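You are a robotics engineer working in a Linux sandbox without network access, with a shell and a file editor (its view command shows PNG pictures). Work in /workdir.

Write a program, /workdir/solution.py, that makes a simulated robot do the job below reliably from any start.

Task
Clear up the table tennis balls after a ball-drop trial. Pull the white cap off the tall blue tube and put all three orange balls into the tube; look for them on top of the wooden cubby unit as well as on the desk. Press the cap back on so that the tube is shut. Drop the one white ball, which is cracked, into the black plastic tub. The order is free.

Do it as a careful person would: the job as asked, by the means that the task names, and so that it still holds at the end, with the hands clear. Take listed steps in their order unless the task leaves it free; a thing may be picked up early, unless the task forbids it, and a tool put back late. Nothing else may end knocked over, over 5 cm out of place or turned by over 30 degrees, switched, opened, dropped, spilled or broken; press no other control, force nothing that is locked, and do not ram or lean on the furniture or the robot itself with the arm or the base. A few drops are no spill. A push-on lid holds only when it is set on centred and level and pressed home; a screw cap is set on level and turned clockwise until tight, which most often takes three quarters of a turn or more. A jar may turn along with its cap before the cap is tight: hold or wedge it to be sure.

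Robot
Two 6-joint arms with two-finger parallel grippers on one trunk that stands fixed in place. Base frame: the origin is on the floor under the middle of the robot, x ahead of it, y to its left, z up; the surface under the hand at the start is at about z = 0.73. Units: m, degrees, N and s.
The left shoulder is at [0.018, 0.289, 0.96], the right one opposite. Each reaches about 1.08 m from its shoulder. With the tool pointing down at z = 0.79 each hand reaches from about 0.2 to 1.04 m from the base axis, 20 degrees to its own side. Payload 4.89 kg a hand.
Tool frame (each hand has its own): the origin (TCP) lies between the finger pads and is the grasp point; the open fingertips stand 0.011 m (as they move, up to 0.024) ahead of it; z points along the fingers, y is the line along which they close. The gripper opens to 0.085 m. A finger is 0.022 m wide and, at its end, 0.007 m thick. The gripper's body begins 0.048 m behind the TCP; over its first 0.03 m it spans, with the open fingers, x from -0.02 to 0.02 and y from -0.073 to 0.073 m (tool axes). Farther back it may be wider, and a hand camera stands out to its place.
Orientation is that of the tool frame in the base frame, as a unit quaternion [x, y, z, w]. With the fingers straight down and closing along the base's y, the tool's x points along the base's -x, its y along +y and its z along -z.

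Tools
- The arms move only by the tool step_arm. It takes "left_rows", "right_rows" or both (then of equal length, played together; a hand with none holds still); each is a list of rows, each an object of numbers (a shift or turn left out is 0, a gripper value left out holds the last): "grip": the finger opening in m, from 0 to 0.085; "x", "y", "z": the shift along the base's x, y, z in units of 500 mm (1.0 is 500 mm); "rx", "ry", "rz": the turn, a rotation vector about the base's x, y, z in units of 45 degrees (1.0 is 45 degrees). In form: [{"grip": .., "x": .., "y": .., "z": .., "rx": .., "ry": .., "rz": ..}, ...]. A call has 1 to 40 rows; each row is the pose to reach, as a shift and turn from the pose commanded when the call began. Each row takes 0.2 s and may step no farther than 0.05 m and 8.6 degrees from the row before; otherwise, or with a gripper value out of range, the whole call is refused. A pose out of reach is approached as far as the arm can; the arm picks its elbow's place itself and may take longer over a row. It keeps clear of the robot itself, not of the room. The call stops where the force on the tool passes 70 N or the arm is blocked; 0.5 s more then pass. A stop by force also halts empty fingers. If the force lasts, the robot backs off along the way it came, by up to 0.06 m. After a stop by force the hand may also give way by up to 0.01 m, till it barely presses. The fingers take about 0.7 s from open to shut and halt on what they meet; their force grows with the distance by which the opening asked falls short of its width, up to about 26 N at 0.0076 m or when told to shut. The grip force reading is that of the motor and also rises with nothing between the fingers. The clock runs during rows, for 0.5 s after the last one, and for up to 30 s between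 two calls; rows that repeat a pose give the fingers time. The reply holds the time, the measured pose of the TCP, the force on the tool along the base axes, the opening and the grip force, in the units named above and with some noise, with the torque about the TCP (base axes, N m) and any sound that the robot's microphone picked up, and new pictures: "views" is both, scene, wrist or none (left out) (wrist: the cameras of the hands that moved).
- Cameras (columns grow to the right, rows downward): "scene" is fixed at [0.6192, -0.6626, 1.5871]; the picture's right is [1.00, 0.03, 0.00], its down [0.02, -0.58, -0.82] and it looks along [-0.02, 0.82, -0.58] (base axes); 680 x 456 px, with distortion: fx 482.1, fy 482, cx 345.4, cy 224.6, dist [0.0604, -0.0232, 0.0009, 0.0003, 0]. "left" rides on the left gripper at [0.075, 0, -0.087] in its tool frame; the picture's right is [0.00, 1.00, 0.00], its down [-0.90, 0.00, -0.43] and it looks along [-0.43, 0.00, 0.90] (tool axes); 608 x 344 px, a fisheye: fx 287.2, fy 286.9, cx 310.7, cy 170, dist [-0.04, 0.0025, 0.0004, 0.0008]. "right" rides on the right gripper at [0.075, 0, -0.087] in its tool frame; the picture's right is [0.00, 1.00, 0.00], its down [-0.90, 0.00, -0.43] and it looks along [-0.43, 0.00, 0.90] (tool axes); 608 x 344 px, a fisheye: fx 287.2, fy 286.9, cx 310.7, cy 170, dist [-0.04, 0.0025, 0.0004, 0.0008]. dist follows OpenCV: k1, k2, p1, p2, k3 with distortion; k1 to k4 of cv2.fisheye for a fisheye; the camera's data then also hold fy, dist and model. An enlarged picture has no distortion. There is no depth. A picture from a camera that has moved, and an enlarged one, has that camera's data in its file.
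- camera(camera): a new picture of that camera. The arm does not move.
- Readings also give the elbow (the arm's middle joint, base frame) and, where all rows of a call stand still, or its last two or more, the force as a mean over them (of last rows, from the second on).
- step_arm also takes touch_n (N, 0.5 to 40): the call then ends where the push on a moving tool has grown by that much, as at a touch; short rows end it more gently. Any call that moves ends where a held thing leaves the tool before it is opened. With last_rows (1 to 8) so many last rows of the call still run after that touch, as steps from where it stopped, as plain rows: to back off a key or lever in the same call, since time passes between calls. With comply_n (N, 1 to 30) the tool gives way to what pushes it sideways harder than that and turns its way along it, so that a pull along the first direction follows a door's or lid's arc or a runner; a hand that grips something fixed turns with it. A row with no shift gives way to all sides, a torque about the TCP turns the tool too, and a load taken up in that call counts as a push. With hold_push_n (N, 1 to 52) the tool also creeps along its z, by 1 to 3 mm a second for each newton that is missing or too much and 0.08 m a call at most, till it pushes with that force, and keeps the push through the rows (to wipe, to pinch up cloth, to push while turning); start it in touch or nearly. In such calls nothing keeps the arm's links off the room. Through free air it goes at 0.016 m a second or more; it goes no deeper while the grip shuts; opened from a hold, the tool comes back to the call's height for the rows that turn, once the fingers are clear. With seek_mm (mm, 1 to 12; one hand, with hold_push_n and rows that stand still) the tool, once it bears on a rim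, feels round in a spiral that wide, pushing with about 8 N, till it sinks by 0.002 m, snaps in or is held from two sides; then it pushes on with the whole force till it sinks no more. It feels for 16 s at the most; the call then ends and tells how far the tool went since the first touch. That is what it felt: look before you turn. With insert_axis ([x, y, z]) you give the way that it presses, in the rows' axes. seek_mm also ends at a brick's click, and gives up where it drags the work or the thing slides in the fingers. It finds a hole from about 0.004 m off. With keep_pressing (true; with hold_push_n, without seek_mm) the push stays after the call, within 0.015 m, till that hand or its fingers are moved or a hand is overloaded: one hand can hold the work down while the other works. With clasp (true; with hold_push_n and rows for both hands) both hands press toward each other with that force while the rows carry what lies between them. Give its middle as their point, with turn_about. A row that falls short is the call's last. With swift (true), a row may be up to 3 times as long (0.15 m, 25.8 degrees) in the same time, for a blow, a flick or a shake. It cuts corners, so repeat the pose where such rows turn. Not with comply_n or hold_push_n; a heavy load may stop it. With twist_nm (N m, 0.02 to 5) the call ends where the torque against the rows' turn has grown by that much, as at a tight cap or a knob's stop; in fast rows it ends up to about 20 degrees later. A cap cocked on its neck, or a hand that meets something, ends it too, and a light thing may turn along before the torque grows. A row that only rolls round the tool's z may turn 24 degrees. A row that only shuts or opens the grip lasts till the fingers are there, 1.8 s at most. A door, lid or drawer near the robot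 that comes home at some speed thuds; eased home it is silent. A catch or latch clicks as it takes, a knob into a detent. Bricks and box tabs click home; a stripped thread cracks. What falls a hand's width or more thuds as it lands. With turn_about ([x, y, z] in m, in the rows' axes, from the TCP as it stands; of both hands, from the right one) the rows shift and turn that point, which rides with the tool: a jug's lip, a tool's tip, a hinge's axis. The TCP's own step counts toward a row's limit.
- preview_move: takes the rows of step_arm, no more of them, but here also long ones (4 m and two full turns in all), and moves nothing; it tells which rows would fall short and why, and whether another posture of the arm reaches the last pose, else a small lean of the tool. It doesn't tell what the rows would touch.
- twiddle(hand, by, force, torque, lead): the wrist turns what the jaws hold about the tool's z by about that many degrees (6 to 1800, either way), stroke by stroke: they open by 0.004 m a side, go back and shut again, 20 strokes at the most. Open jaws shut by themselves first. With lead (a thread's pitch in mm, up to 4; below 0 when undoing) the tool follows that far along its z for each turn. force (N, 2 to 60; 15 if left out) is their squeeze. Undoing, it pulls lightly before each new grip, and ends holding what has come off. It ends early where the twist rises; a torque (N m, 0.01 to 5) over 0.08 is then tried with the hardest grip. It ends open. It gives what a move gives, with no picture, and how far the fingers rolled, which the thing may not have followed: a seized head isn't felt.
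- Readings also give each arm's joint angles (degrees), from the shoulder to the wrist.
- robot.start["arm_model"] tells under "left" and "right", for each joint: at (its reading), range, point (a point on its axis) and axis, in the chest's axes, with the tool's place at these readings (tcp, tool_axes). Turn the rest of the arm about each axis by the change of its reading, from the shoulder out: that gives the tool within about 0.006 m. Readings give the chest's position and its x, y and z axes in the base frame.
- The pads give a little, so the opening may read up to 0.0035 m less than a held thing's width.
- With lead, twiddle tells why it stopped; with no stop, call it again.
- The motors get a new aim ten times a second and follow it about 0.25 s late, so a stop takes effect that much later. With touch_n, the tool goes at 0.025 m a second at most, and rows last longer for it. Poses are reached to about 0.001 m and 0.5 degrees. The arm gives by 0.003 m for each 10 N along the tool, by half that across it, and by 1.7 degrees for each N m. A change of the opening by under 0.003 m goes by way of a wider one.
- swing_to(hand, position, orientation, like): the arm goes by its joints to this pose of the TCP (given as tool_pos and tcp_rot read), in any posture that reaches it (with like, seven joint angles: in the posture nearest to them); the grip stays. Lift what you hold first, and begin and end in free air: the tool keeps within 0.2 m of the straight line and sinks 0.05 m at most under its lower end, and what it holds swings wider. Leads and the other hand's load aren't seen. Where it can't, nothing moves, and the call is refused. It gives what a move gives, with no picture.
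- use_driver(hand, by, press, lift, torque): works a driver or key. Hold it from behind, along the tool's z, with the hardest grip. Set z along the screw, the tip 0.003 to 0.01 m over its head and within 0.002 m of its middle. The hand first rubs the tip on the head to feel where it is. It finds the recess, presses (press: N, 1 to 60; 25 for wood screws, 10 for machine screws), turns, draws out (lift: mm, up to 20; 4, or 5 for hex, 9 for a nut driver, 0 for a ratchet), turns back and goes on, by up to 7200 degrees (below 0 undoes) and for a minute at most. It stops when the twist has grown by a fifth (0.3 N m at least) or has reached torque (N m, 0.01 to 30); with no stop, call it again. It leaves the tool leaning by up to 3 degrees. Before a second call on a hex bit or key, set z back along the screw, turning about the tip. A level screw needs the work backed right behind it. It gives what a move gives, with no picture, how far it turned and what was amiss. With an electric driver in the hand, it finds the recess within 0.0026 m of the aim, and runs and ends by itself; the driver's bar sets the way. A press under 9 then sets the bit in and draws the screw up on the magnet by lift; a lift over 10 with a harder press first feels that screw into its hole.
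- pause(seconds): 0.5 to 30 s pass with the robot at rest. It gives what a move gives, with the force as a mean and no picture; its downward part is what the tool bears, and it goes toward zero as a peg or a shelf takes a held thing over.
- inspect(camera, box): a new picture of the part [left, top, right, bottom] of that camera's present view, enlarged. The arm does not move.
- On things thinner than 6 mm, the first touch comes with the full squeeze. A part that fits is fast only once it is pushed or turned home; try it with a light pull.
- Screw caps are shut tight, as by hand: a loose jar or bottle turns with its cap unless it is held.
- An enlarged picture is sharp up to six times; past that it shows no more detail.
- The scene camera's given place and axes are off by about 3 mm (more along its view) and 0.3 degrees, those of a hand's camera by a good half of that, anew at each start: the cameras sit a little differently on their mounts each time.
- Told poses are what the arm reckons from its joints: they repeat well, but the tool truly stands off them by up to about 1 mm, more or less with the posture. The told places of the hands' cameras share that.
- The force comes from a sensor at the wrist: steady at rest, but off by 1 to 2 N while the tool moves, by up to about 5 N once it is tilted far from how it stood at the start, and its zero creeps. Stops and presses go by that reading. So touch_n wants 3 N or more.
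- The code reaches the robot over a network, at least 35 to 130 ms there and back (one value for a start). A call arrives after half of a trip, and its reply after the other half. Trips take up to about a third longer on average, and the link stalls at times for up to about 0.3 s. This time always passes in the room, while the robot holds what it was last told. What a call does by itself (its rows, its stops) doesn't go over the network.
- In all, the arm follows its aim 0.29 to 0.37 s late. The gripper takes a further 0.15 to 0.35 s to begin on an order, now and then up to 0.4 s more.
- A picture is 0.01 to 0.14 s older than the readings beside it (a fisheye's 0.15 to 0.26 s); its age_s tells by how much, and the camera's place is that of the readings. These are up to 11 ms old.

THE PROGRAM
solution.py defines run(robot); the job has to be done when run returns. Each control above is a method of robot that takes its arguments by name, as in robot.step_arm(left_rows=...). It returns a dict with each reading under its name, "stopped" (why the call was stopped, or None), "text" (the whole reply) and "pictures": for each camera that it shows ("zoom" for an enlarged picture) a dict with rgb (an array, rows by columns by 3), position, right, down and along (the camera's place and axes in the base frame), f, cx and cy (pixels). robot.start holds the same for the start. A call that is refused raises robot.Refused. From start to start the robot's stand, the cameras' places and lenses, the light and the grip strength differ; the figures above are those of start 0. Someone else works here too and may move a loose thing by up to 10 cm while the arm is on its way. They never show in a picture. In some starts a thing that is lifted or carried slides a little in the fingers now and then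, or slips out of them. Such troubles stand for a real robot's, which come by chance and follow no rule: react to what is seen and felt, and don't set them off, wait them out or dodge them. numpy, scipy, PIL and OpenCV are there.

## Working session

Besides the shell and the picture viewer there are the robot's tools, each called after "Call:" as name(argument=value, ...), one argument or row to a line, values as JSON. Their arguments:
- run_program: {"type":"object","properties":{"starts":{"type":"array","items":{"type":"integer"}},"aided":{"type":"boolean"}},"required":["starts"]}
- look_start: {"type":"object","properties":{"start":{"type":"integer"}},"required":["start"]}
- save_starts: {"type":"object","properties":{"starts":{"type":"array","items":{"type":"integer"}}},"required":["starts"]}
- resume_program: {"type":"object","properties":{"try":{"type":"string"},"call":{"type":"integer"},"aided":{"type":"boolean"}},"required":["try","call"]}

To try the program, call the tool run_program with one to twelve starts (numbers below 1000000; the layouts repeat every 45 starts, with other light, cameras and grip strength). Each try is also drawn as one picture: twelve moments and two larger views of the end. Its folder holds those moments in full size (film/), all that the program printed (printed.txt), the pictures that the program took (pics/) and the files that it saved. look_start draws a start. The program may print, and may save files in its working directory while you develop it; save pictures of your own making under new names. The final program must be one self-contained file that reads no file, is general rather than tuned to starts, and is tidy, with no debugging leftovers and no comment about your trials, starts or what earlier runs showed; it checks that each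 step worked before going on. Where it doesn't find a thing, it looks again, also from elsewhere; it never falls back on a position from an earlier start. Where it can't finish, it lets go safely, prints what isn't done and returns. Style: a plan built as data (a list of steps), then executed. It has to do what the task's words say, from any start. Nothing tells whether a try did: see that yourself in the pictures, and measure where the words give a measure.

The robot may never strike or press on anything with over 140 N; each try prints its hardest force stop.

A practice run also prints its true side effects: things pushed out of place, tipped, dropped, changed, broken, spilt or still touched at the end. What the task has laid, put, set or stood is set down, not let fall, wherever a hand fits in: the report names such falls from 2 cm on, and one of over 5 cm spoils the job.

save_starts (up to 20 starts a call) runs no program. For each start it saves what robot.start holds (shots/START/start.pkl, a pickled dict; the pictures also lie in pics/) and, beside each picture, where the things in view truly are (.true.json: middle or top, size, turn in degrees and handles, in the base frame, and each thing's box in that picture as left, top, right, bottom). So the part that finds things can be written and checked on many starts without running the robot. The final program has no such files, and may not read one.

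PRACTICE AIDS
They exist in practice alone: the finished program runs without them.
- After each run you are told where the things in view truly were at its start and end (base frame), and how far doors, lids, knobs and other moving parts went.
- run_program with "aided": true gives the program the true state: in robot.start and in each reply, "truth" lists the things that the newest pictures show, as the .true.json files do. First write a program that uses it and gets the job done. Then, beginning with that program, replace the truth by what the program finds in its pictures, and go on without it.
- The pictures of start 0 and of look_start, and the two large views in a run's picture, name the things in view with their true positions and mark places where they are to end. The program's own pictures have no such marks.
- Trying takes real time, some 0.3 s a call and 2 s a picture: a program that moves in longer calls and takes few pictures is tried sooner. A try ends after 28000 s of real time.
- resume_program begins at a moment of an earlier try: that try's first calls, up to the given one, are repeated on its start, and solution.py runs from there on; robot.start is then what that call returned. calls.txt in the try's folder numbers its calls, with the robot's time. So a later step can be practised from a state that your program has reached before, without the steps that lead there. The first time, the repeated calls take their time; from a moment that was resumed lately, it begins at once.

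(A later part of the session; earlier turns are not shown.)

View /workdir/dev/t1.png

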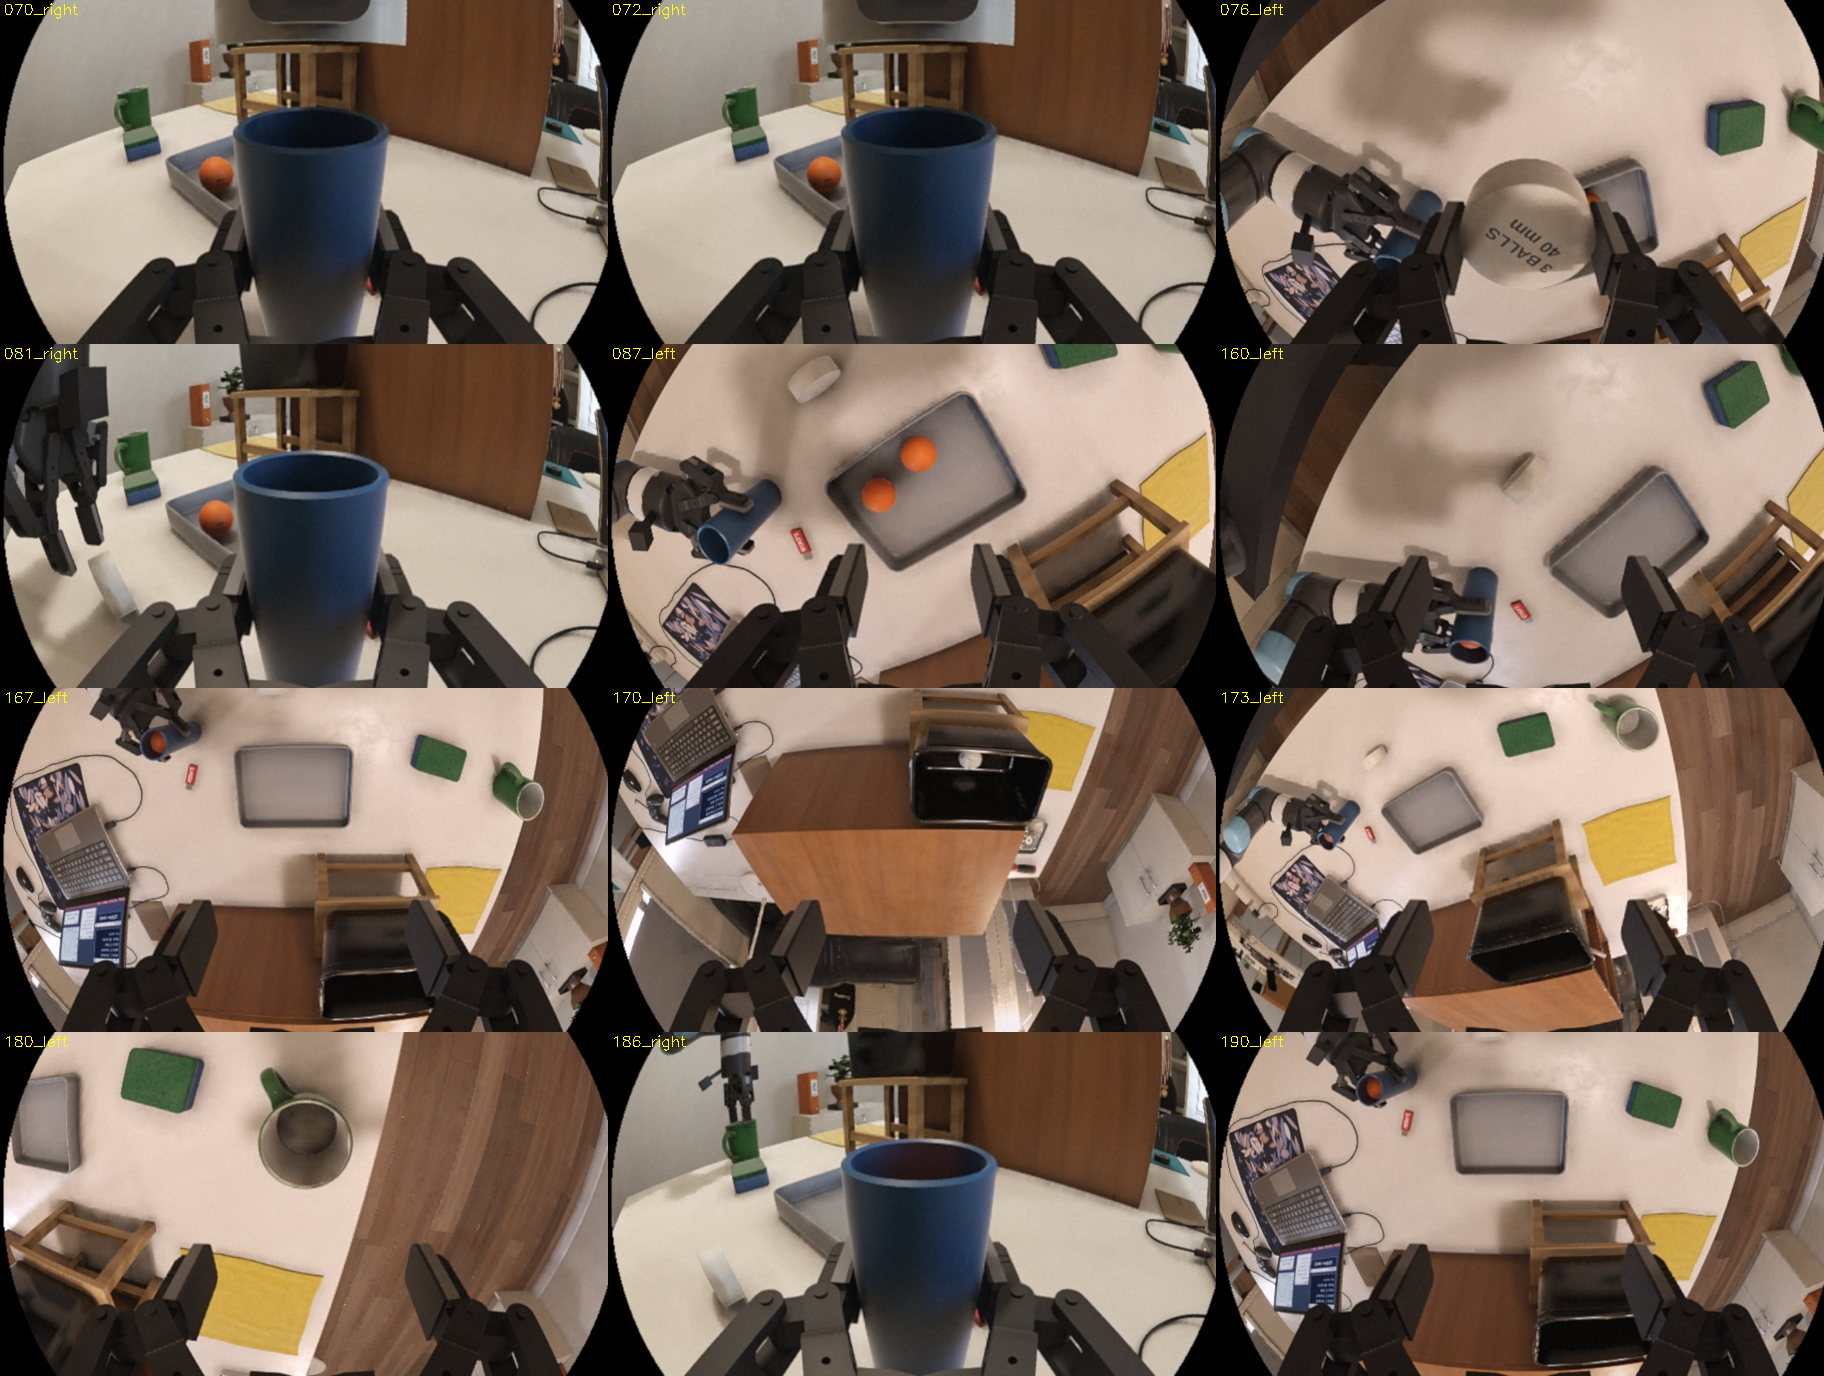

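```bash
cd /workdir && sed -n 1,560p solution.py
```

```text
"""Clear up the table tennis balls.

The left hand drops the cracked white ball into the tub. The right hand then holds
the tube from the side while the left pulls the cap off, stands it on the desk,
fetches the three orange balls and presses the cap back on. Every place is measured
in the pictures, and measured again from close by just before it is used.
"""
from copy import copy
from dataclasses import dataclass
from functools import partial
from typing import Callable

import cv2
import numpy as np
from scipy import ndimage
from scipy.spatial.transform import Rotation


@dataclass
class Box:
    """An open box with round corners, measured inside its rim."""
    width: float
    length: float
    height: float
    corner: float

    def inset(self, points, rim):
        """How far inside its rim (x, y, z, turn) points lie; below zero outside it."""
        local = Rotation.from_euler("z", -rim[3]).apply(points - rim[:3])[..., :2]
        beyond = np.abs(local) - np.array([self.width, self.length]) / 2 + self.corner
        return self.corner - np.linalg.norm(np.maximum(beyond, 0), axis=-1) - np.minimum(beyond.max(-1), 0)


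# Sizes of the things, in metres.
DESK_Z = 0.73
BALL_R = 0.020
TUBE_R, TUBE_H = 0.0245, 0.135
CAP_R, CAP_H = 0.028, 0.022
CAP_SEAT = 0.127                    # lower edge of the shut cap over the tube's foot
TRAY = Box(width=0.144, length=0.194, height=0.032, corner=0.02)
TUB = Box(width=0.128, length=0.196, height=0.136, corner=0.03)

OPEN = 0.085            # the fingers' full opening
TUBE_SQUEEZE = 0.040    # the opening asked for to hold the tube
TUBE_GRASP = 0.085      # how far over its foot it is held

# Heights at which the left hand passes over the tube, and over the tub and the cubby unit.
LOW, HIGH = DESK_Z + 0.20, DESK_Z + 0.40

# Poses (position, heading, tilt) from which the left hand looks for things.
VIEWPOINTS = [((0.55, 0.10, 1.15), 0, 5), ((0.68, 0.12, 1.30), 0, 25), ((0.50, 0.35, 1.20), -25, 15),
              ((0.42, 0.12, 1.15), 0, 0), ((0.62, -0.10, 1.20), -10, 10)]

RIGHT_ASIDE = (0.36, -0.40, 1.25)    # where the right hand waits till it is needed
BESIDE_TUBE = (0.03, 0.22, 0.0)      # how far the left hand keeps off while the right one moves
CAMERA_MOUNT = (0.075, 0.0, -0.087)  # a hand's camera in its tool frame, nominally
BLUR_LOSS = 0.33                     # pixels by which blur shrinks a ball's radius
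UP = np.array([0.0, 0.0, 1.0])


class Trouble(Exception):
    """A step cannot be finished."""


def unit(v):
    return v / np.linalg.norm(v, axis=-1, keepdims=True)


def gap(a, b):
    """Level distance between two points."""
    return float(np.hypot(a[0] - b[0], a[1] - b[1]))


def level(degrees):
    """Level unit vector with this heading."""
    return np.array([np.cos(np.radians(degrees)), np.sin(np.radians(degrees)), 0.0])


def at_height(point, z):
    return np.array([point[0], point[1], z])


def on_desk(point):
    return point[2] < DESK_Z + 0.05


# ---------------------------------------------------------------------------
# Pictures, and fitting outlines to them
# ---------------------------------------------------------------------------

def finger_reach(opening):
    """How far the fingertips stand ahead of the TCP at this opening."""
    return float(np.interp(opening, [0.0, 0.02, 0.04, 0.06, 0.085],
                           [0.024, 0.0238, 0.0225, 0.019, 0.011]))


def box_corners(xs, ys, zs):
    return np.array([(x, y, z) for x in xs for y in ys for z in zs], float)


class View:
    """A picture with its camera.

    For a hand's camera, `hand` is the tool's (position, rotation, opening) and `mount` the
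    camera's place in the tool frame.
    """

    def __init__(self, picture, hand=None, mount=CAMERA_MOUNT):
        self.rgb = picture["rgb"].astype(np.float32)
        self.origin = np.array(picture["position"], float)
        self.axes = np.array([picture["right"], picture["down"], picture["along"]], float)
        self.focal = np.array([picture["f"], picture.get("fy", picture["f"])])
        self.middle = np.array([picture["cx"], picture["cy"]]) - 0.5
        self.dist = np.array(picture.get("dist", np.zeros(5)), float)
        self.fisheye = picture.get("model") == "fisheye"
        self.hand = hand
        self.clear = np.zeros(self.rgb.shape[:2], np.uint8)     # pixels that show the room
        self.clear[2:-2, 2:-2] = 1
        if self.fisheye:
            rows, columns = np.indices(self.clear.shape)
            self.clear[np.hypot(columns - self.middle[0], rows - self.middle[1])
                       > 1.02 * self.focal[0]] = 0
        if hand is not None:
            self.origin = hand[0] + hand[1].apply(mount)
            self.hide_fingers(*hand)
        self._maps, self.balls = {}, None

    def hide_fingers(self, pos, rot, opening):
        half, tip = opening / 2, finger_reach(opening)
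        for side in (-1, 1):
            pad = box_corners((-0.012, 0.012), side * (half + np.array([0, 0.009])), (tip - 0.04, tip))
            back = box_corners((-0.009, 0.009), side * (half + np.array([0, 0.017])),
                               (tip - 0.04, tip - 0.004))
            links = np.vstack([
                box_corners((-0.015, 0.015), side * (half + np.array([-0.002, 0.031])), (tip - 0.036,)),
                box_corners((-0.02, 0.02), side * np.array([0.014, 0.052 + half / 2]), (-0.06,))])
            for part in (pad, back, links):
                hull = cv2.convexHull(self.project(pos + rot.apply(part)).round().astype(np.int32))
                cv2.fillConvexPoly(self.clear, hull, 0)
        self.clear[-14:] = 0

    def project(self, points):
        """Pixels of points; those behind the camera land far outside the picture."""
        x, y, z = np.moveaxis((np.asarray(points) - self.origin) @ self.axes.T, -1, 0)
        k = self.dist
        if self.fisheye:
            off = np.maximum(np.hypot(x, y), 1e-9)
            angle = np.arctan2(off, z)
            a2 = np.minimum(angle, 1.5) ** 2
            scale = angle * (1 + a2 * (k[0] + a2 * (k[1] + a2 * (k[2] + a2 * k[3])))) / off
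            u, v = x * scale, y * scale
        else:
            x, y = x / np.maximum(z, 1e-3), y / np.maximum(z, 1e-3)
            r2 = np.minimum(x * x + y * y, 1.2)
            scale = 1 + r2 * (k[0] + r2 * (k[1] + r2 * k[4]))
            u = x * scale + 2 * k[2] * x * y + k[3] * (r2 + 2 * x * x)
            v = y * scale + 2 * k[3] * x * y + k[2] * (r2 + 2 * y * y)
        return np.stack([u, v], -1) * self.focal + self.middle

    def rays(self, pixels):
        """Unit directions of pixels, in the base frame."""
        matrix = np.array([[self.focal[0], 0, self.middle[0]], [0, self.focal[1], self.middle[1]],
                           [0, 0, 1]])
        undistort = cv2.fisheye.undistortPoints if self.fisheye else cv2.undistortPoints
        flat = undistort(np.array(pixels, float).reshape(-1, 1, 2), matrix, self.dist)[:, 0]
        return unit(np.c_[flat, np.ones(len(flat))]) @ self.axes

    def along_sight(self, point, z):
        """Where the line of sight through a point passes a height."""
        sight = point - self.origin
        return self.origin + sight * (z - self.origin[2]) / sight[2]

    @staticmethod
    def sample(image, pixels):
        """Interpolated values of an image at any array of pixels."""
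        flat = np.clip(pixels, -9, 9999).reshape(-1, 2).astype(np.float32)
        grid = np.zeros((-(-len(flat) // 1024), 1024, 2), np.float32)
        grid.reshape(-1, 2)[:len(flat)] = flat
        values = cv2.remap(image, grid, None, cv2.INTER_LINEAR)
        return values.reshape(-1, *image.shape[2:])[:len(flat)].reshape(
            pixels.shape[:-1] + image.shape[2:])

    def shows(self, pixels):
        return self.sample(self.clear, pixels) > 0

    def map(self, name):
        """A feature of each pixel; the one-channel ones are high on the thing they name."""
        if name not in self._maps:
            soft = cv2.GaussianBlur(self.rgb, (0, 0), 0.8)
            r, g, b = cv2.split(soft)
            light = (r + g + b) / 3
            fine = np.log(light + 20) - cv2.GaussianBlur(np.log(light + 20), (0, 0), 2)
            self._maps.update({
                "colour": soft / 255,
                "tone": np.log(soft + 20),
                "light": np.log(light + 20),
                "dark": -np.log(light + 20),
                "dim": -light / 255,
                "fine": fine,       # without soft shadows
                "orange": (r - 0.75 * g - 0.25 * b) / 255,
                "blue": (b - r) / (r + b + 30),
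            })
        return self._maps[name]

    def slopes(self, name, blur):
        """Gradient of a one-channel feature, per pixel."""
        if (name, blur) not in self._maps:
            soft = cv2.GaussianBlur(self.map(name), (0, 0), blur)
            self._maps[name, blur] = np.dstack(np.gradient(soft)[::-1])
        return self._maps[name, blur]

    def trace(self, outline):
        """Pixels and outward normals along an outline of short pieces (..., piece, end, xyz).

        A piece runs so that the thing lies on its right in the picture.
        """
        ends = self.project(outline)
        step = ends[..., 1, :] - ends[..., 0, :]
        step /= np.maximum(np.linalg.norm(step, axis=-1, keepdims=True), 1e-9)
        return ends.mean(-2), np.stack([step[..., 1], -step[..., 0]], -1)

    def match(self, outline, name, blur, floor, signed=False):
        """How well edges run along each outline (up to 1); `floor` is the faintest that counts."""
        pixels, normals = self.trace(outline)
        slope = self.sample(self.slopes(name, blur), pixels)
        across, total = -(slope * normals).sum(-1), (slope * slope).sum(-1)
        if signed:
            votes = across * np.abs(across) / (total + floor ** 2)
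        else:
            votes = (2 * across ** 2 - total) / (total + floor ** 2)
        shown = self.shows(pixels)
        return (votes * shown).sum(-1) / np.maximum(shown.sum(-1), 0.6 * shown.shape[-1])

    def edges(self, outline, name, reach, floor):
        """The clearest edge within `reach` pixels of each piece: its pixel, normal and worth."""
        pixels, normals = self.trace(outline)
        offsets = np.arange(-reach - 1, reach + 1.01, 0.5)
        lines = pixels[:, None] + offsets[:, None] * normals[:, None]
        profile = self.sample(self.map(name), lines)
        drop = profile[:, :-2] - profile[:, 2:]
        drop = np.linalg.norm(drop, axis=-1) / np.sqrt(3) if drop.ndim == 3 else drop
        shown = self.shows(lines)
        drop = drop * shown[:, 1:-1]
        peaks = (drop[:, 1:-1] > drop[:, :-2]) & (drop[:, 1:-1] >= drop[:, 2:])
        nearness = 1 - 0.5 * (offsets[2:-2] / reach) ** 2
        best = np.argmax(np.sqrt(np.maximum(drop[:, 1:-1], 0)) * peaks * nearness, axis=1) + 1
        row = np.arange(len(best))
        before, top, after = (drop[row, best + i] for i in (-1, 0, 1))
        shift = np.clip(0.5 * (before - after) / np.minimum(before - 2 * top + after, -1e-9), -1, 1)
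        found = pixels + (offsets[best + 1] + 0.5 * shift)[:, None] * normals
        visible = self.shows(pixels)
        worth = np.clip(top / floor - 0.5, 0, 1) * peaks[row, best - 1] * visible
        return found, normals, worth, visible


def fit(views, outline, guess, passes, free=None, slack=0.02):
    """Fit `outline(pose, eye)` to the edges in some views.

    Each pass is (feature, reach in pixels, faintest edge); `free` lists the parts of the pose
    that may change, and `slack` how far they may before that costs as much as a pixel.
    Returns the pose and the share of the visible outline that lies on an edge.
    """
    start, pose = np.array(guess, float), np.array(guess, float)
    free = list(range(len(pose))) if free is None else list(free)
    slack = np.broadcast_to(slack, pose.shape)[free]
    for name, reach, floor in passes:
        anchor = pose.copy()
        found = [view.edges(outline(pose, view.origin), name, reach, floor) for view in views]
        worth = np.concatenate([edge[2] for edge in found])

        def misses(trial):
            return np.concatenate([
                ((view.project(outline(trial, view.origin)).mean(-2) - edge[0]) * edge[1]).sum(-1)
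                for view, edge in zip(views, found)])

        miss = misses(anchor)
        jacobian = np.stack([(misses(anchor + 1e-4 * np.eye(len(pose))[i]) - miss) / 1e-4
                             for i in free], axis=1)
        step = np.zeros(len(free))
        for scale in np.geomspace(reach, max(0.7, reach / 5), 8):
            weight = worth / (1 + ((miss + jacobian @ step) / scale) ** 2) ** 2
            step = np.linalg.solve((jacobian.T * weight) @ jacobian + np.diag(slack ** -2.0),
                                   -(jacobian.T * weight) @ miss - (anchor - start)[free] / slack ** 2)
        pose[free] += step
    visible = np.concatenate([edge[3] for edge in found])
    on_edge = worth * (np.abs(miss + jacobian @ step) < 1.3)
    return pose, float(on_edge.sum() / max(visible.sum(), 0.5 * len(visible)))


def pieces(points):
    """A chain of points (..., point, xyz) as an outline."""
    return np.stack([points[..., :-1, :], points[..., 1:, :]], -2)


def arc(centre, radius, first, last, count):
    """Level arc; from a larger angle to a smaller one it outlines a disc seen from above."""
    angles = np.linspace(first, last, count + 1, axis=-1)
    ring = np.stack([np.cos(angles), np.sin(angles), 0 * angles], -1)
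    return pieces(centre[..., None, :] + radius * ring / np.cos((last - first) / count / 2).mean())


def ball_outline(centre, eye, count=40):
    sight = centre - eye
    distance = np.linalg.norm(sight, axis=-1, keepdims=True)
    sight = sight / distance
    a = unit(np.cross(sight, [0.03, 1.0, 0.0]))
    b = np.cross(sight, a)
    angles = np.linspace(0, 2 * np.pi, count + 1)[:, None]
    radius = BALL_R * np.sqrt(np.maximum(1 - (BALL_R / distance) ** 2, 0.01)) / np.cos(np.pi / count)
    middle = centre - sight * BALL_R ** 2 / distance
    return pieces(middle[..., None, :] + radius[..., None]
                  * (np.cos(angles) * a[..., None, :] + np.sin(angles) * b[..., None, :]))


def facing(centre, radius, eye):
    """Angle toward the eye round an upright cylinder, and from there to its flanks."""
    toward = eye[:2] - centre[..., :2]
    return (np.arctan2(toward[..., 1], toward[..., 0]),
            np.arccos(np.minimum(radius / np.maximum(np.linalg.norm(toward, axis=-1), 1e-6), 0.99)))


def flanks(foot, radius, heights, eye, count):
    """The two sides of an upright cylinder between two heights over its foot."""
    toward, spread = facing(foot, radius, eye)
    sides = []
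    for angle, (low, high) in ((toward - spread, heights), (toward + spread, heights[::-1])):
        base = foot + radius * np.stack([np.cos(angle), np.sin(angle), 0 * angle], -1)
        sides.append(pieces(base[..., None, :] + np.linspace(low, high, count + 1)[:, None] * UP))
    return np.concatenate(sides, -3)


def near_arc(centre, radius, eye, count):
    """The side of a level circle that faces an eye above it."""
    toward, spread = facing(centre, radius, eye)
    return arc(centre, radius, toward + 0.9 * spread, toward - 0.9 * spread, count)


def disc_outline(centre, radius, count):
    turn = np.zeros(centre.shape[:-1])
    return arc(centre, radius, turn + 2 * np.pi, turn, count)


def cap_outline(top, eye):
    """A cap seen from above: its face and the near side of its lower edge."""
    return np.concatenate([disc_outline(top, CAP_R, 48),
                           near_arc(top - CAP_H * UP, CAP_R, eye, 14)], -3)


def rim_outline(pose, box, count=12):
    """The straight sides of a box's rim; a pose is (x, y, z, turn in radians)."""
    x, y, corner = box.width / 2, box.length / 2, box.corner
    sides = [((-x, corner - y), (-x, y - corner)), ((corner - x, y), (x - corner, y)),
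             ((x, y - corner), (x, corner - y)), ((x - corner, -y), (corner - x, -y))]
    flat = np.concatenate([pieces(np.linspace(a, b, count + 1)) for a, b in sides])
    cos, sin = (f(pose[..., 3])[..., None, None] for f in (np.cos, np.sin))
    return pose[..., None, None, :3] + np.stack(
        [flat[..., 0] * cos - flat[..., 1] * sin, flat[..., 0] * sin + flat[..., 1] * cos,
         0 * flat[..., 0] * cos], -1)


def level_grid(xs, ys, z, step):
    x, y = np.meshgrid(np.arange(xs[0], xs[1], step), np.arange(ys[0], ys[1], step), indexing="ij")
    return np.stack([x, y, np.full_like(x, z)], -1)


def grid_around(point, radius, step):
    return level_grid((point[0] - radius, point[0] + radius),
                      (point[1] - radius, point[1] + radius), point[2], step)


def best_places(grid, score, least, count, apart=7):
    """The places of the highest separate peaks of a score."""
    peaks = np.argwhere((score == ndimage.maximum_filter(score, apart)) & (score > least))
    return [grid[tuple(i)] for i in sorted(peaks, key=lambda i: -score[tuple(i)])[:count]]


# ---------------------------------------------------------------------------
# Finding the things
# ---------------------------------------------------------------------------

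@dataclass
class Ball:
    colour: str
    centre: np.ndarray
    spread: np.ndarray      # covariance of the centre
    quality: float

    def apart(self, other):
        """Distance to another sighting, in standard deviations."""
        offset = self.centre - other.centre
        return float(np.sqrt(offset @ np.linalg.solve(self.spread + other.spread, offset)))


def camera_mount(view):
    """Where a hand's camera really sits in the tool frame, from its open fingertips, or None."""
    pos, rot, opening = view.hand
    edges = [((0.0105, 0.007, 0.002), (0.0105, 0.007, 0.007), 4),
             ((0.010, 0.0055, 0.0095), (0.010, 0.0015, 0.0095), 5),
             ((0.006, 0.0, 0.011), (-0.006, 0.0, 0.011), 7),
             ((-0.011, 0.0, 0.004), (-0.011, 0.0, -0.018), 8)]
    tips = np.concatenate([
        pieces(((np.linspace(a, b, count + 1) + [0, opening / 2, 0]) * [1, side, 1])[::-side])
        for side in (-1, 1) for a, b, count in edges])
    bare = copy(view)
    bare.clear = np.ones_like(view.clear)
    shift, on_edge = fit([bare], lambda shift, _: pos + (tips - shift) @ rot.as_matrix().T, np.zeros(3),
                         [("dark", 9, 0.03), ("dark", 5, 0.03), ("dim", 2.5, 0.015), ("dim", 2, 0.015)],
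                         slack=0.004)
    return rot.inv().apply(view.origin - pos) + shift if on_edge > 0.7 else None


def within_reach(point):
    return (0.2 < point[0] < 1.2 and abs(point[1]) < 0.7
            and DESK_Z < point[2] < DESK_Z + 0.45)


def round_spots(view):
    """The clearest round outlines of any size and contrast, as (pixel, radius)."""
    image = np.dstack([view.map("tone"), 8 * view.map("orange")])
    clear, spots = view.clear.astype(np.float32), []
    y, x = np.mgrid[-15:16, -15:16]
    radii = 5.3 * 2 ** (np.arange(8) / 6)
    for scale in (1, 2, 4, 8):
        down, right = np.gradient(image, axis=(0, 1))
        weight = clear / ((right ** 2 + down ** 2).sum(-1) + 0.02 ** 2)
        grain = [(right ** 2 - down ** 2).sum(-1) * weight, (2 * right * down).sum(-1) * weight]
        scores = []
        for radius in radii:
            ring = np.exp(-((np.hypot(x, y) - radius) / 0.9) ** 2)
            ring /= ring.sum()
            along = sum(cv2.filter2D(part, -1, ring * wave(2 * np.arctan2(y, x)))
                        for part, wave in zip(grain, (np.cos, np.sin)))
            scores.append(along / np.maximum(cv2.filter2D(clear, -1, ring), 0.6))
        scores = np.array(scores)
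        peaks = (scores == ndimage.maximum_filter(scores, (3, 5, 5))) & (scores > 0.4)
        spots += [(scores[k, row, column], np.array([column, row]) * scale, radii[k] * scale)
                  for k, row, column in np.argwhere(peaks)]
        image, clear = cv2.pyrDown(image), cv2.pyrDown(clear)
    return [spot[1:] for spot in sorted(spots, key=lambda spot: -spot[0])[:100]]


def colour_at(view, centre):
    """'orange', 'white' or None for what the view shows where a ball would be."""
    rim = view.trace(ball_outline(centre, view.origin))[0]
    middle = view.project(centre)
    inside = np.vstack([middle + (rim - middle) * share for share in (0.25, 0.5, 0.75)])
    shown = view.shows(inside)
    if shown.mean() < 0.5:
        return None
    red, green, blue = np.median(view.sample(view.map("colour"), inside)[shown], axis=0) + 1e-3
    if red > 0.15 and 0.3 < green / red < 0.85 and blue / red < 0.55:
        return "orange"
    if red > 0.18 and 0.72 < green / red < 1.15 and 0.55 < blue / red < 1.2:
        return "white"
    return None


def roundness(view, colour, centres):
    """How clearly the view shows a ball's outline at each of some places."""
    outlines = ball_outline(centres, view.origin, 28)
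    if colour == "orange":
        return view.match(outlines, "orange", 0.7, 0.005, signed=True)
    return view.match(outlines, "fine", 0.7, 0.002)


def measure_ball(view, colour, guess, reach=2.5, slack=0.05):
    """Fit a ball near a guess to one view; its apparent size gives the distance."""
    name, floor = ("orange", 0.01) if colour == "orange" else ("colour", 0.006)
    centre, on_edge = fit([view], ball_outline, guess,
                          [(name, reach, floor), (name, 2.0, floor), (name, 1.5, floor)], slack=slack)
    quality = float(roundness(view, colour, centre) * (1 + on_edge) / 2)
    ray, size = unit(centre - view.origin), view.focal[0] * BALL_R
    distance = size / (size / np.linalg.norm(centre - view.origin) + BLUR_LOSS)
    across, along = 0.002 + 0.005 * distance, 0.01 * distance + 0.3 * distance ** 2 / size
    spread = across ** 2 * np.eye(3) + along ** 2 * np.outer(ray, ray)
    return Ball(colour, view.origin + distance * ray, spread, quality)


def balls_in(view, colour):
    """What may be balls of a colour in one view, the clearest first."""
    if view.balls is None:
        balls = []
        for pixel, radius in round_spots(view):
            rays = view.rays(pixel + radius * np.array([[0, 0], [1, 0], [-1, 0], [0, 1], [0, -1]]))
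            width = max(np.linalg.norm(rays[1:] - rays[0], axis=1).mean(), 1e-3)
            guess = view.origin + rays[0] * BALL_R / width
            seen = colour_at(view, guess)
            if seen:
                ball = measure_ball(view, seen, guess, max(2.5, 0.12 * radius))
                if ball.quality > 0.5 and colour_at(view, ball.centre) == seen:
                    balls.append(ball)
        balls.sort(key=lambda ball: -ball.quality)
        view.balls = [ball for i, ball in enumerate(balls) if all(ball.apart(b) > 2 for b in balls[:i])]
    return [ball for ball in view.balls if ball.colour == colour]


def fuse(balls):
    weights = [np.linalg.inv(ball.spread) for ball in balls]
    spread = np.linalg.inv(sum(weights))
    return Ball(balls[0].colour, spread @ sum(w @ b.centre for w, b in zip(weights, balls)), spread,
                sum(ball.quality ** 2 for ball in balls))


def find_balls(views, colour):
    """Balls of a colour on which at least two views agree, the surest first."""
    sightings = [balls_in(view, colour) for view in views]
    groups = []
    for own in sightings:
        for seed in own:
            group = [seed]
            for others in sightings:
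                if others is not own and others:
                    nearest = min(others, key=fuse(group).apart)
                    if fuse(group).apart(nearest) < 3.3:
                        group.append(nearest)
            if len(group) > 1 and within_reach(fuse(group).centre):
                groups.append(group)
    balls, taken = [], set()
    for group in sorted(groups, key=lambda group: -fuse(group).quality):
        if not taken & set(map(id, group)):
            taken |= set(map(id, group))
            balls.append(fuse(group))
    return balls


def balls_near(view, colour, place, span, least):
    """Balls at the height of a place and within `span` of it, the likeliest first."""
    grid = grid_around(place, span, 1.3 * np.linalg.norm(place - view.origin) / view.focal[0])
    balls = [measure_ball(view, colour, guess, slack=(0.01, 0.01, 0.004))
             for guess in best_places(grid, roundness(view, colour, grid), 0.3, 12, apart=11)
             if colour_at(view, guess) == colour]
    return sorted((ball for ball in balls if ball.quality > least),
                  key=lambda ball: gap(ball.centre, place) - ball.quality)


def count_in_tube(view, foot):
    """How many balls a view straight down the tube shows, from the size of the top one."""
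    lining = view.trace(disc_outline(foot + (TUBE_H - 0.01) * UP, 0.7 * TUBE_R, 24))[0]
    if np.median(view.sample(view.map("blue"), lining)) > 0:
        return 0
    scores = []
    for below in range(3):
        centre, on_edge = fit([view], ball_outline, foot + (0.004 + BALL_R * (1 + 2 * below)) * UP,
                              [("dark", 4, 0.03), ("dark", 2, 0.03)], free=(0, 1), slack=0.002)
        scores.append(on_edge + view.match(ball_outline(centre, view.origin), "dark", 0.5, 0.02, signed=True))
    return 1 + int(np.argmax(scores))


def tube_outline(foot, eye, count=14):
    """The tube's foot and its flanks, whose sheen makes it look a little slimmer than it is."""
    return np.concatenate([flanks(foot, TUBE_R - 0.001, (0.01, 0.09), eye, count),
                           near_arc(foot, TUBE_R, eye, count)], -3)


def find_tube(views, near=None):
    """The foot of the blue tube, anywhere on the desk or near a place, or None."""
    grid = (level_grid((0.2, 1.0), (-0.6, 0.6), DESK_Z, 0.006) if near is None
            else grid_around(at_height(near, DESK_Z), 0.14, 0.004))
    score = 0
    for view in views:
```

```bash
cd /workdir && sed -n 560,1010p solution.py
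```

```text
    for view in views:
        front = grid + TUBE_R * unit((view.origin - grid) * [1, 1, 0])
        front = view.project(front[..., None, :] + np.linspace(0.03, 0.09, 5)[:, None] * UP)
        usual = np.median(view.map("blue")[view.clear > 0])
        blue = (view.sample(view.map("blue"), front) > usual + 0.09).mean(-1)
        outlines = tube_outline(grid, view.origin, 5)
        score = score + blue * view.match(outlines, "dark", 1.5, 0.04, signed=True)
    for guess in best_places(grid, score, 0.35 * min(len(views), 3), 3):
        foot, on_edge = fit(views, tube_outline, guess,
                            [("dark", 6, 0.04), ("dim", 3, 0.02), ("dim", 2, 0.02)], free=(0, 1))
        if on_edge > 0.5:
            return foot
    return None


def blue_height(view, foot):
    """How far over its foot the tube shows blue in a close view from the side."""
    toward, heights = unit(at_height(view.origin - foot, 0)), np.arange(0.105, 0.165, 0.0005)
    lines = (foot + TUBE_R * toward + heights[:, None, None] * UP
             + np.outer((-0.004, 0, 0.004), np.cross(UP, toward)))
    blue = view.sample(view.map("blue"), view.project(lines)).mean(1)
    return heights[np.argmax(np.r_[blue[:-1] < np.median(blue[:30]) - 0.1, True])]


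def find_rim(views, box, guess, span, step, rise=0.0):
    """A dark box's rim near a place, as ((x, y, z, turn), share on an edge).

    It is sought within `span` sideways and `rise` up and down.
    """
    offsets = np.arange(-span, span + 1e-6, step)
    poses = np.stack(np.meshgrid(guess[0] + offsets, guess[1] + offsets,
                                 guess[2] + np.arange(-rise, rise + 1e-6, 1.5 * step),
                                 np.radians(np.arange(-90, 90, 10))), -1).reshape(-1, 4)
    outlines = rim_outline(poses, box, 5)
    blurs = [0.5 * step * view.focal[0] / np.linalg.norm(guess[:3] - view.origin) for view in views]
    score = sum(view.match(outlines, "dark", blur, 0.1 / blur, signed=True)
                for view, blur in zip(views, blurs))
    fits = [fit(views, lambda pose, _: rim_outline(pose, box), pose,
                [("dark", 2.5 * max(blurs), 0.04), ("dark", 4, 0.04), ("dim", 2.5, 0.015)],
                free=(0, 1, 2, 3) if rise else (0, 1, 3), slack=(0.02, 0.02, 0.02, 0.3))
            for pose in poses[np.argsort(-score)[:4]]]
    return max(fits, key=lambda found: found[1])


def find_tub(views):
    """The rim of the black tub, from the space that looks black in all views, or None."""
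    step = 0.015
    grid = np.stack([level_grid((0.25, 1.15), (-0.65, 0.65), z, step)
                     for z in np.arange(DESK_Z + step, DESK_Z + 0.45, step)], 2)
    black = seen = 0
    for view in views:
        pixels, light = view.project(grid), view.map("light")
        shown = view.shows(pixels)
        dark = view.sample(light, pixels) < np.percentile(light[view.clear > 0], 75) - 0.9
        black, seen = black + (dark & shown), seen + shown
    score = ndimage.uniform_filter((black / np.maximum(seen, 3)) ** 3, (8, 8, 7), mode="constant")
    rims = [find_rim(views, TUB, middle + TUB.height / 2 * UP, 0.048, 0.012, 0.054)
            for middle in best_places(grid, score, 0.2, 2, apart=15)]
    rim, on_edge = max(rims, key=lambda found: found[1], default=(None, 0))
    return rim if on_edge > 0.35 else None


def measure_cap_from_side(view, expected):
    """The middle of the cap's lower edge and its lean about the line of sight, or None."""
    ahead = unit(at_height(expected - view.origin, 0))
    frame = np.array([ahead, np.cross(UP, ahead), UP])
    sides = flanks(expected, CAP_R, (0.002, CAP_H - 0.002), view.origin, 10)
    upright = (np.concatenate([sides, near_arc(expected, CAP_R, view.origin, 24)]) - expected) @ frame.T

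    def outline(pose, _=None):
        x, y, z = np.moveaxis(upright, -1, 0)
        cos, sin = (f(pose[..., 3])[..., None, None] for f in (np.cos, np.sin))
        leaning = np.stack([x + 0 * cos, y * cos - z * sin, y * sin + z * cos], -1)
        return expected + (leaning + pose[..., None, None, :3]) @ frame

    offsets = np.arange(-0.012, 0.0121, 0.0008)
    poses = np.stack(np.meshgrid(0, offsets, offsets, np.radians(np.arange(-24, 25, 3))), -1).reshape(-1, 4)
    score = sum(view.match(part, "light", 1.5, 0.008) for part in np.split(outline(poses), [len(sides)], 1))
    pose, on_edge = max((fit([view], outline, guess, [("colour", 3, 0.01), ("colour", 2, 0.01)],
                             slack=(0.0005, 0.01, 0.01, 0.3)) for guess in poses[np.argsort(-score)[:5]]),
                        key=lambda found: found[1])
    return (expected + pose[:3] @ frame, pose[3] * ahead) if on_edge > 0.6 else None


def find_caps(view, near, span):
    """Places near a given one where the middle of the cap's face may be, the likeliest first."""
    grid = grid_around(near, span, 1.5 * np.linalg.norm(near - view.origin) / view.focal[0])
    faces = []
    for guess in best_places(grid, view.match(cap_outline(grid, view.origin), "light", 0.8, 0.006), 0.3, 4):
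        face, on_edge = fit([view], cap_outline, guess, [("tone", 3, 0.012), ("tone", 2, 0.012)],
                            free=(0, 1))
        faces.append((on_edge + view.match(cap_outline(face, view.origin), "light", 0.5, 0.006), face))
    return [face for score, face in sorted(faces, key=lambda found: -found[0]) if score > 1.15]


def clutter(view, places, desk):
    """The share of the desk round each place that does not look like the bare desk at `desk`."""
    disc = grid_around(np.zeros(3), 0.075, 0.003).reshape(-1, 3)
    disc = disc[np.linalg.norm(disc, axis=1) < 0.075]
    tone = view.map("tone")
    pixels = view.project(desk + 2 * disc)
    usual = np.median(view.sample(tone, pixels)[view.shows(pixels)], axis=0)
    pixels = view.project(places[:, None] + disc)
    change = view.sample(tone, pixels) - usual
    sharp = np.linalg.norm(view.sample(view.slopes("light", 0.5), pixels), axis=-1) > 0.07
    odd = sharp | (np.ptp(change, axis=-1) > 0.25) | (change.mean(-1) < -0.8) | ~view.shows(pixels)
    return odd.mean(-1)


# ---------------------------------------------------------------------------
# Arms
# ---------------------------------------------------------------------------

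def attitude(heading, tilt=0.0, camera_over=False):
    """The tool leaning from straight down toward a heading, its fingers closing level."""
    return (Rotation.from_euler("ZY", [heading, -tilt], degrees=True)
            * Rotation.from_quat([0, 1, 0, 0])
            * Rotation.from_euler("z", 180 * camera_over, degrees=True))


class Arm:
    """One arm: its readings, its kinematics and its moves."""

    JOINTS = [0, 1, 3, 4, 5, 6]
    # Postures: for working from above, and with the hand level and its camera on top, pointing
    # away from the arm's base or, for what stands too near for that, across.
    UPRIGHT = (20, 30, 0, 80, 110, 90, 0)
    LEVEL_OUTWARD = (0, 30, 0, 140, 80, -50, 0)
    LEVEL_ACROSS = (-25, 25, 0, 125, 90, 40, 0)

    def __init__(self, robot, hand, readings):
        self.robot, self.hand, self.readings = robot, hand, readings
        self.model = robot.start["arm_model"][hand]
        self.chest = np.array(robot.start["chest position"])
        self.limits = np.array(self.model["range"], float)
        self.base = self.chest + self.model["point"][0]
        self.posture = Arm.UPRIGHT
        self.mounts = []        # estimates of the camera's place in the tool frame
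        self.asked = OPEN       # the opening last asked for
        self.heard = ""

    @property
    def pos(self):
        return np.array(self.readings[self.hand + "_tool_pos"])

    @property
    def rot(self):
        return Rotation.from_quat(self.readings[self.hand + "_tcp_rot"])

    @property
    def opening(self):
        return self.readings[self.hand + "_opening"]

    @property
    def gripping(self):
        """Whether something keeps the fingers from closing as far as they were asked to."""
        return self.opening > self.asked + 0.004

    def bearing(self, point):
        """Heading of a point as seen from this arm's base."""
        return float(np.degrees(np.arctan2(point[1] - self.base[1], point[0] - self.base[0])))

    def forward(self, joints):
        """Tool position and rotation matrix, and each joint's point and axis."""
        turn, shift, points, axes = np.eye(3), self.chest, [], []
        for i in self.JOINTS:
            point, axis = np.array(self.model["point"][i]), unit(np.array(self.model["axis"][i]))
            points.append(turn @ point + shift)
            axes.append(turn @ axis)
            own = cv2.Rodrigues(axis * np.radians(joints[i] - self.model["at"][i]))[0]
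            shift, turn = shift + turn @ (point - own @ point), turn @ own
        return (turn @ self.model["tcp"] + shift, turn @ np.array(self.model["tool_axes"]).T,
                np.array(points), np.array(axes))

    def solve(self, pos, rot, posture=None, margin=8.0):
        """Joint angles near the present or another posture that reach a pose, or None."""
        joints, goal = np.array(posture or self.posture, float), rot.as_matrix()
        spin = goal.T @ self.forward(joints)[1]
        joints[6] += np.degrees(np.arctan2(spin[1, 0], spin[0, 0])) * -np.sign(
            np.dot(self.model["axis"][6], self.model["tool_axes"][2]))
        for _ in range(40):
            now, turn, points, axes = self.forward(joints)
            error = np.r_[pos - now, 0.3 * Rotation.from_matrix(goal @ turn.T).as_rotvec()]
            if np.linalg.norm(error) < 3e-4:
                joints[6] = (joints[6] + 180) % 360 - 180
                room = np.minimum(joints - self.limits[:, 0], self.limits[:, 1] - joints)
                return joints if room[self.JOINTS].min() >= margin else None
            jacobian = np.hstack([np.cross(axes, now - points), 0.3 * axes]).T
            step = np.degrees(np.linalg.solve(jacobian.T @ jacobian + 1e-4 * np.eye(6),
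                                              jacobian.T @ error))
            joints[self.JOINTS] += step * min(1.0, 20 / np.abs(step).max())
        return None

    def reaches(self, pos, rot):
        """Whether the arm reaches a pose with its elbow still bent."""
        joints = self.solve(pos, rot)
        return joints is not None and joints[3] > 18

    def drawn_in(self, pos, rot):
        """A place, moved toward the arm's base as far as it takes for the arm to reach it."""
        places = (pos - back * level(self.bearing(pos)) for back in np.arange(0, 0.2, 0.02))
        return next((place for place in places if self.reaches(place, rot)), pos)

    def call(self, control, **arguments):
        try:
            reply = getattr(self.robot, control)(**arguments)
        except self.robot.Refused as refusal:
            raise Trouble(f"{control} was refused: {refusal}") from refusal
        self.readings.update(reply)
        self.heard += " ".join(line for line in reply["text"].splitlines() if "heard" in line)
        return reply

    def view(self, picture):
        """A picture of this hand's camera as a view, refining the camera's place if it can."""
        hand = (self.pos, self.rot, self.opening)
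        if self.opening > OPEN - 0.002 and len(self.mounts) < 7:
            mount = camera_mount(View(picture, hand))
            self.mounts += [] if mount is None else [mount]
        return View(picture, hand, np.median(self.mounts or [CAMERA_MOUNT], axis=0))

    def look(self):
        self.call("pause", seconds=0.5)
        return self.view(self.call("camera", camera=self.hand)["pictures"][self.hand])

    def play(self, rows, **options):
        return self.call("step_arm", **{self.hand + "_rows": rows}, **options)

    def _leg(self, start, end, stride):
        """Poses along a straight leg; a large turn goes the way that the joints allow."""
        (p0, r0), (p1, r1) = start, end
        turn = (r1 * r0.inv()).as_rotvec()
        stops = [r0, r1]
        if np.linalg.norm(turn) > np.radians(20):
            q0, q1 = self.solve(p0, r0, margin=-5), self.solve(p1, r1, margin=0)
            if q0 is not None and q1 is not None:
                stops[1:1] = [Rotation.from_matrix(self.forward(q0 + (q1 - q0) * s)[1])
                              for s in (0.25, 0.5, 0.75)]
        turns = [(b * a.inv()).as_rotvec() for a, b in zip(stops, stops[1:])]
        widest = np.degrees(max(np.linalg.norm(t) for t in turns)) * len(turns)
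        count = max(1, int(np.ceil(max(np.linalg.norm(p1 - p0) / stride, widest / 8))))
        poses = []
        for share in np.arange(1, count + 1) / count:
            i = min(int(share * len(turns)), len(turns) - 1)
            poses.append((p0 + (p1 - p0) * share,
                          Rotation.from_rotvec(turns[i] * (share * len(turns) - i)) * stops[i]))
        return poses

    def follow(self, waypoints, stride=0.04, **options):
        """Go through (position, rotation) waypoints. Returns why it stopped, or None."""
        poses, last = [], (self.pos, self.rot)
        for pos, rot in waypoints:
            end = (np.array(pos, float), last[1] if rot is None else rot)
            poses += self._leg(last, end, stride)
            last = end
        origin = (self.pos, self.rot)
        while poses:
            rows = []
            for pos, rot in poses[:40]:
                turn = (rot * origin[1].inv()).as_rotvec(degrees=True)
                if np.linalg.norm(turn) > 170:
                    break
                values = np.r_[(pos - origin[0]) / 0.5, turn / 45]
                rows.append(dict(zip(("x", "y", "z", "rx", "ry", "rz"), map(float, values))))
            stopped = self.play(rows, **options)["stopped"]
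            if stopped:
                return stopped
            origin, poses = poses[len(rows) - 1], poses[len(rows):]
        return None

    def go(self, pos, rot=None, via=(), stride=0.04):
        """Go through free air, and make sure of having arrived."""
        for waypoints in ([*via, (pos, rot)], [(pos, rot)]):
            stopped = self.follow(waypoints, stride)
            if stopped:
                raise Trouble(f"the {self.hand} hand {stopped}")
            if np.linalg.norm(self.pos - pos) < 0.003:
                return
        raise Trouble(f"the {self.hand} hand cannot reach its place")

    def feel(self, pos, rot=None, stride=0.005):
        """Creep toward a place till something is touched. Returns the distance left."""
        self.follow([(pos, rot)], stride, touch_n=4)
        return float(np.linalg.norm(self.pos - pos))

    def grip(self, opening):
        if opening != self.asked:
            self.asked = opening
            self.play([{"grip": opening}])

    def swing(self, pos, rot, posture):
        """Go to a pose by the joints, changing to another posture."""
        joints = self.solve(pos, rot, posture, margin=2)
        self.call("swing_to", hand=self.hand, position=pos.tolist(), orientation=rot.as_quat().tolist(),
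                  like=list(map(float, posture if joints is None else joints)))
        self.posture = posture
        if np.linalg.norm(self.pos - pos) > 0.01:
            raise Trouble(f"the {self.hand} hand did not swing into place")


def hand_points(opening):
    """Points on the outside of a hand, in its tool frame."""
    half, tip, sides = opening / 2, finger_reach(opening), np.array([-1, 1])
    return np.vstack([
        box_corners((-0.011, 0, 0.011), sides * (half + 0.007), (tip,)),
        box_corners((-0.007, 0.007), sides * (half + 0.014), (tip - 0.005,)),
        box_corners((-0.015, 0.015), sides * (half + 0.031), (tip - 0.036,)),
        box_corners((-0.02, 0.02), (-0.073, 0, 0.073), (-0.048,)),
        box_corners((-0.04, 0, 0.04), (-0.04, 0, 0.04), (-0.08,)),
        box_corners((0.06, 0.1), (-0.025, 0.025), (-0.065,))])


def room_for(points, posts, tray=None):
    """The least gap from points round a grasp to upright posts (top, radius) and a tray's wall.

    The wall is low and can be felt for, so it never counts as more than a slight overlap.
    """
    gaps = [[1.0]] + [np.hypot(*(points[points[:, 2] < top[2]] - top)[:, :2].T) - radius
                      for top, radius in posts]
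    if tray is not None:
        inside = TRAY.inset(points, tray)[points[:, 2] < tray[2]]
        gaps.append(np.maximum(inside if inside.sum() > 0 else -inside - 0.005, -0.004))
    return float(np.concatenate(gaps).min())


# ---------------------------------------------------------------------------
# The job
# ---------------------------------------------------------------------------

@dataclass
class Grasp:
    """How the left hand takes a thing: a ball by its middle, the cap by its face."""
    opening: float
    squeeze: float
    width: float
    short: float        # how far short of that point the TCP stays
    height: float       # of that point over what the thing stands on


BALL_GRASP = Grasp(opening=0.048, squeeze=0.025, width=2 * BALL_R, short=0.012, height=BALL_R)
CAP_GRASP = Grasp(opening=OPEN, squeeze=0.040, width=2 * CAP_R, short=0.001, height=CAP_H)
GRASPS = {"white ball": BALL_GRASP, "orange ball": BALL_GRASP, "cap": CAP_GRASP}


class Job:
    """What is known of the things, the actions on them and the checks of those actions.

    An action starts from whatever state it finds, so that it can be tried again.
    """

    def __init__(self, robot):
        readings, pictures = dict(robot.start), robot.start["pictures"]
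        self.left, self.right = Arm(robot, "left", readings), Arm(robot, "right", readings)
        self.first_views = [View(pictures["scene"]), self.left.view(pictures["left"]),
                            self.right.view(pictures["right"])]
        self.leads = {name: [] for name in ("tube", "tub", *GRASPS)}    # likely places of each thing
        self.tube = None        # its foot
        self.tub = None         # its rim: x, y, z and turn
        self.heading = None     # from which the right hand holds the tube
        self.way_out = []       # poses that take the right hand away from the tube
        self.held = None        # what the left hand holds
        self.if_lost = []       # where to look first if that slips out
        self.seat = None        # the left TCP and the cap's lower edge, with the cap on
        self.snapped = False

    # Looking for things

    def sightings(self, name, views):
        """The places where some views show a thing, the likeliest first."""
        if name == "tube":
            places = [find_tube(views)]
        elif name == "tub":
            places = [find_tub(views)]
        elif name == "cap":
            places = [face for view in views if view.hand
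                      for face in find_caps(view, at_height(view.hand[0], DESK_Z + CAP_H), 0.2)]
        elif name == "white ball":
            balls = [ball for ball in find_balls(views, "white") if on_desk(ball.centre)]
            places = [ball.centre for ball in balls[:3] if ball.quality > balls[0].quality / 2]
        else:
            places = sorted((ball.centre for ball in find_balls(views, "orange") if self.loose(ball.centre)),
                            key=lambda place: place[0])
        return [place for place in places if place is not None]

    def spots(self, name, view, place, span):
        """Where one view shows a ball or the cap near a place, the likeliest first."""
        if name == "cap":
            return find_caps(view, place, span)
        if name == "white ball":    # its faint outline tells its distance less well than the desk does
            z = DESK_Z + BALL_R + 0.002
            centres = [view.along_sight(ball.centre, z)
                       for ball in balls_near(view, "white", at_height(place, z), span, 0.28)]
        else:
            centres = [ball.centre for ball in balls_near(view, "orange", place, span, 0.7)]
        return list(filter(self.loose, centres))

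    def loose(self, centre):
        """Whether a ball lies outside the tube and the tub."""
        return ((self.tube is None or gap(centre, self.tube) > 0.03)
                and (self.tub is None or TUB.inset(centre, self.tub) < 0))

    def view_from(self, pos, heading, tilt):
        self.travel(np.array(pos), attitude(heading, tilt), None if self.held else OPEN)
        return self.left.look()

    def survey(self):
        self.right.go(np.array(RIGHT_ASIDE))
        views = self.first_views + [self.view_from(*viewpoint) for viewpoint in VIEWPOINTS[:3]]
        for name in ("tube", "tub", "white ball", "orange ball"):
            self.leads[name] = self.sightings(name, views)
        self.tube = next(iter(self.leads["tube"]), None)
        self.tub = self.leads["tub"].pop() if self.leads["tub"] else None

    def tube_and_tub_are_found(self):
        return self.tube is not None and self.tub is not None

    def search(self, name):
        """The next likely place of a thing; where none is left, look round for it afresh."""
        views = []
        for viewpoint in VIEWPOINTS:
            if not self.leads[name]:
                views.append(self.view_from(*viewpoint))
                if len(views) >= 3:
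                    scene = View(self.left.call("camera", camera="scene")["pictures"]["scene"])
                    self.leads[name] = self.sightings(name, views + [scene])
        if not self.leads[name]:
            raise Trouble(f"no {name} is to be seen")
        return self.leads[name].pop(0)

    # Taking, carrying and setting down

    def travel(self, pos, rot, opening=None):
        """Take the left hand to a pose, over the top of whatever stands between."""
        left = self.left
        z = HIGH if max(left.pos[2], pos[2]) > LOW + 0.07 else LOW
        via = []
        if left.pos[2] < LOW - 0.005:
            via.append((at_height(left.pos, LOW), None))
        if left.pos[2] < z - 0.005:
            via.append((left.drawn_in(at_height(left.pos, z), left.rot), None))
        if opening not in (None, left.asked):
            left.follow(via)
            left.grip(opening)
            via = []
        if pos[2] < z:
            via.append((left.drawn_in(at_height(pos, z), rot), rot))
        left.go(pos, rot, via)
        self.check_grip()

    def check_grip(self):
        if self.held and not self.left.gripping:
            raise Trouble(f"the {self.held} slipped out of the fingers")
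```

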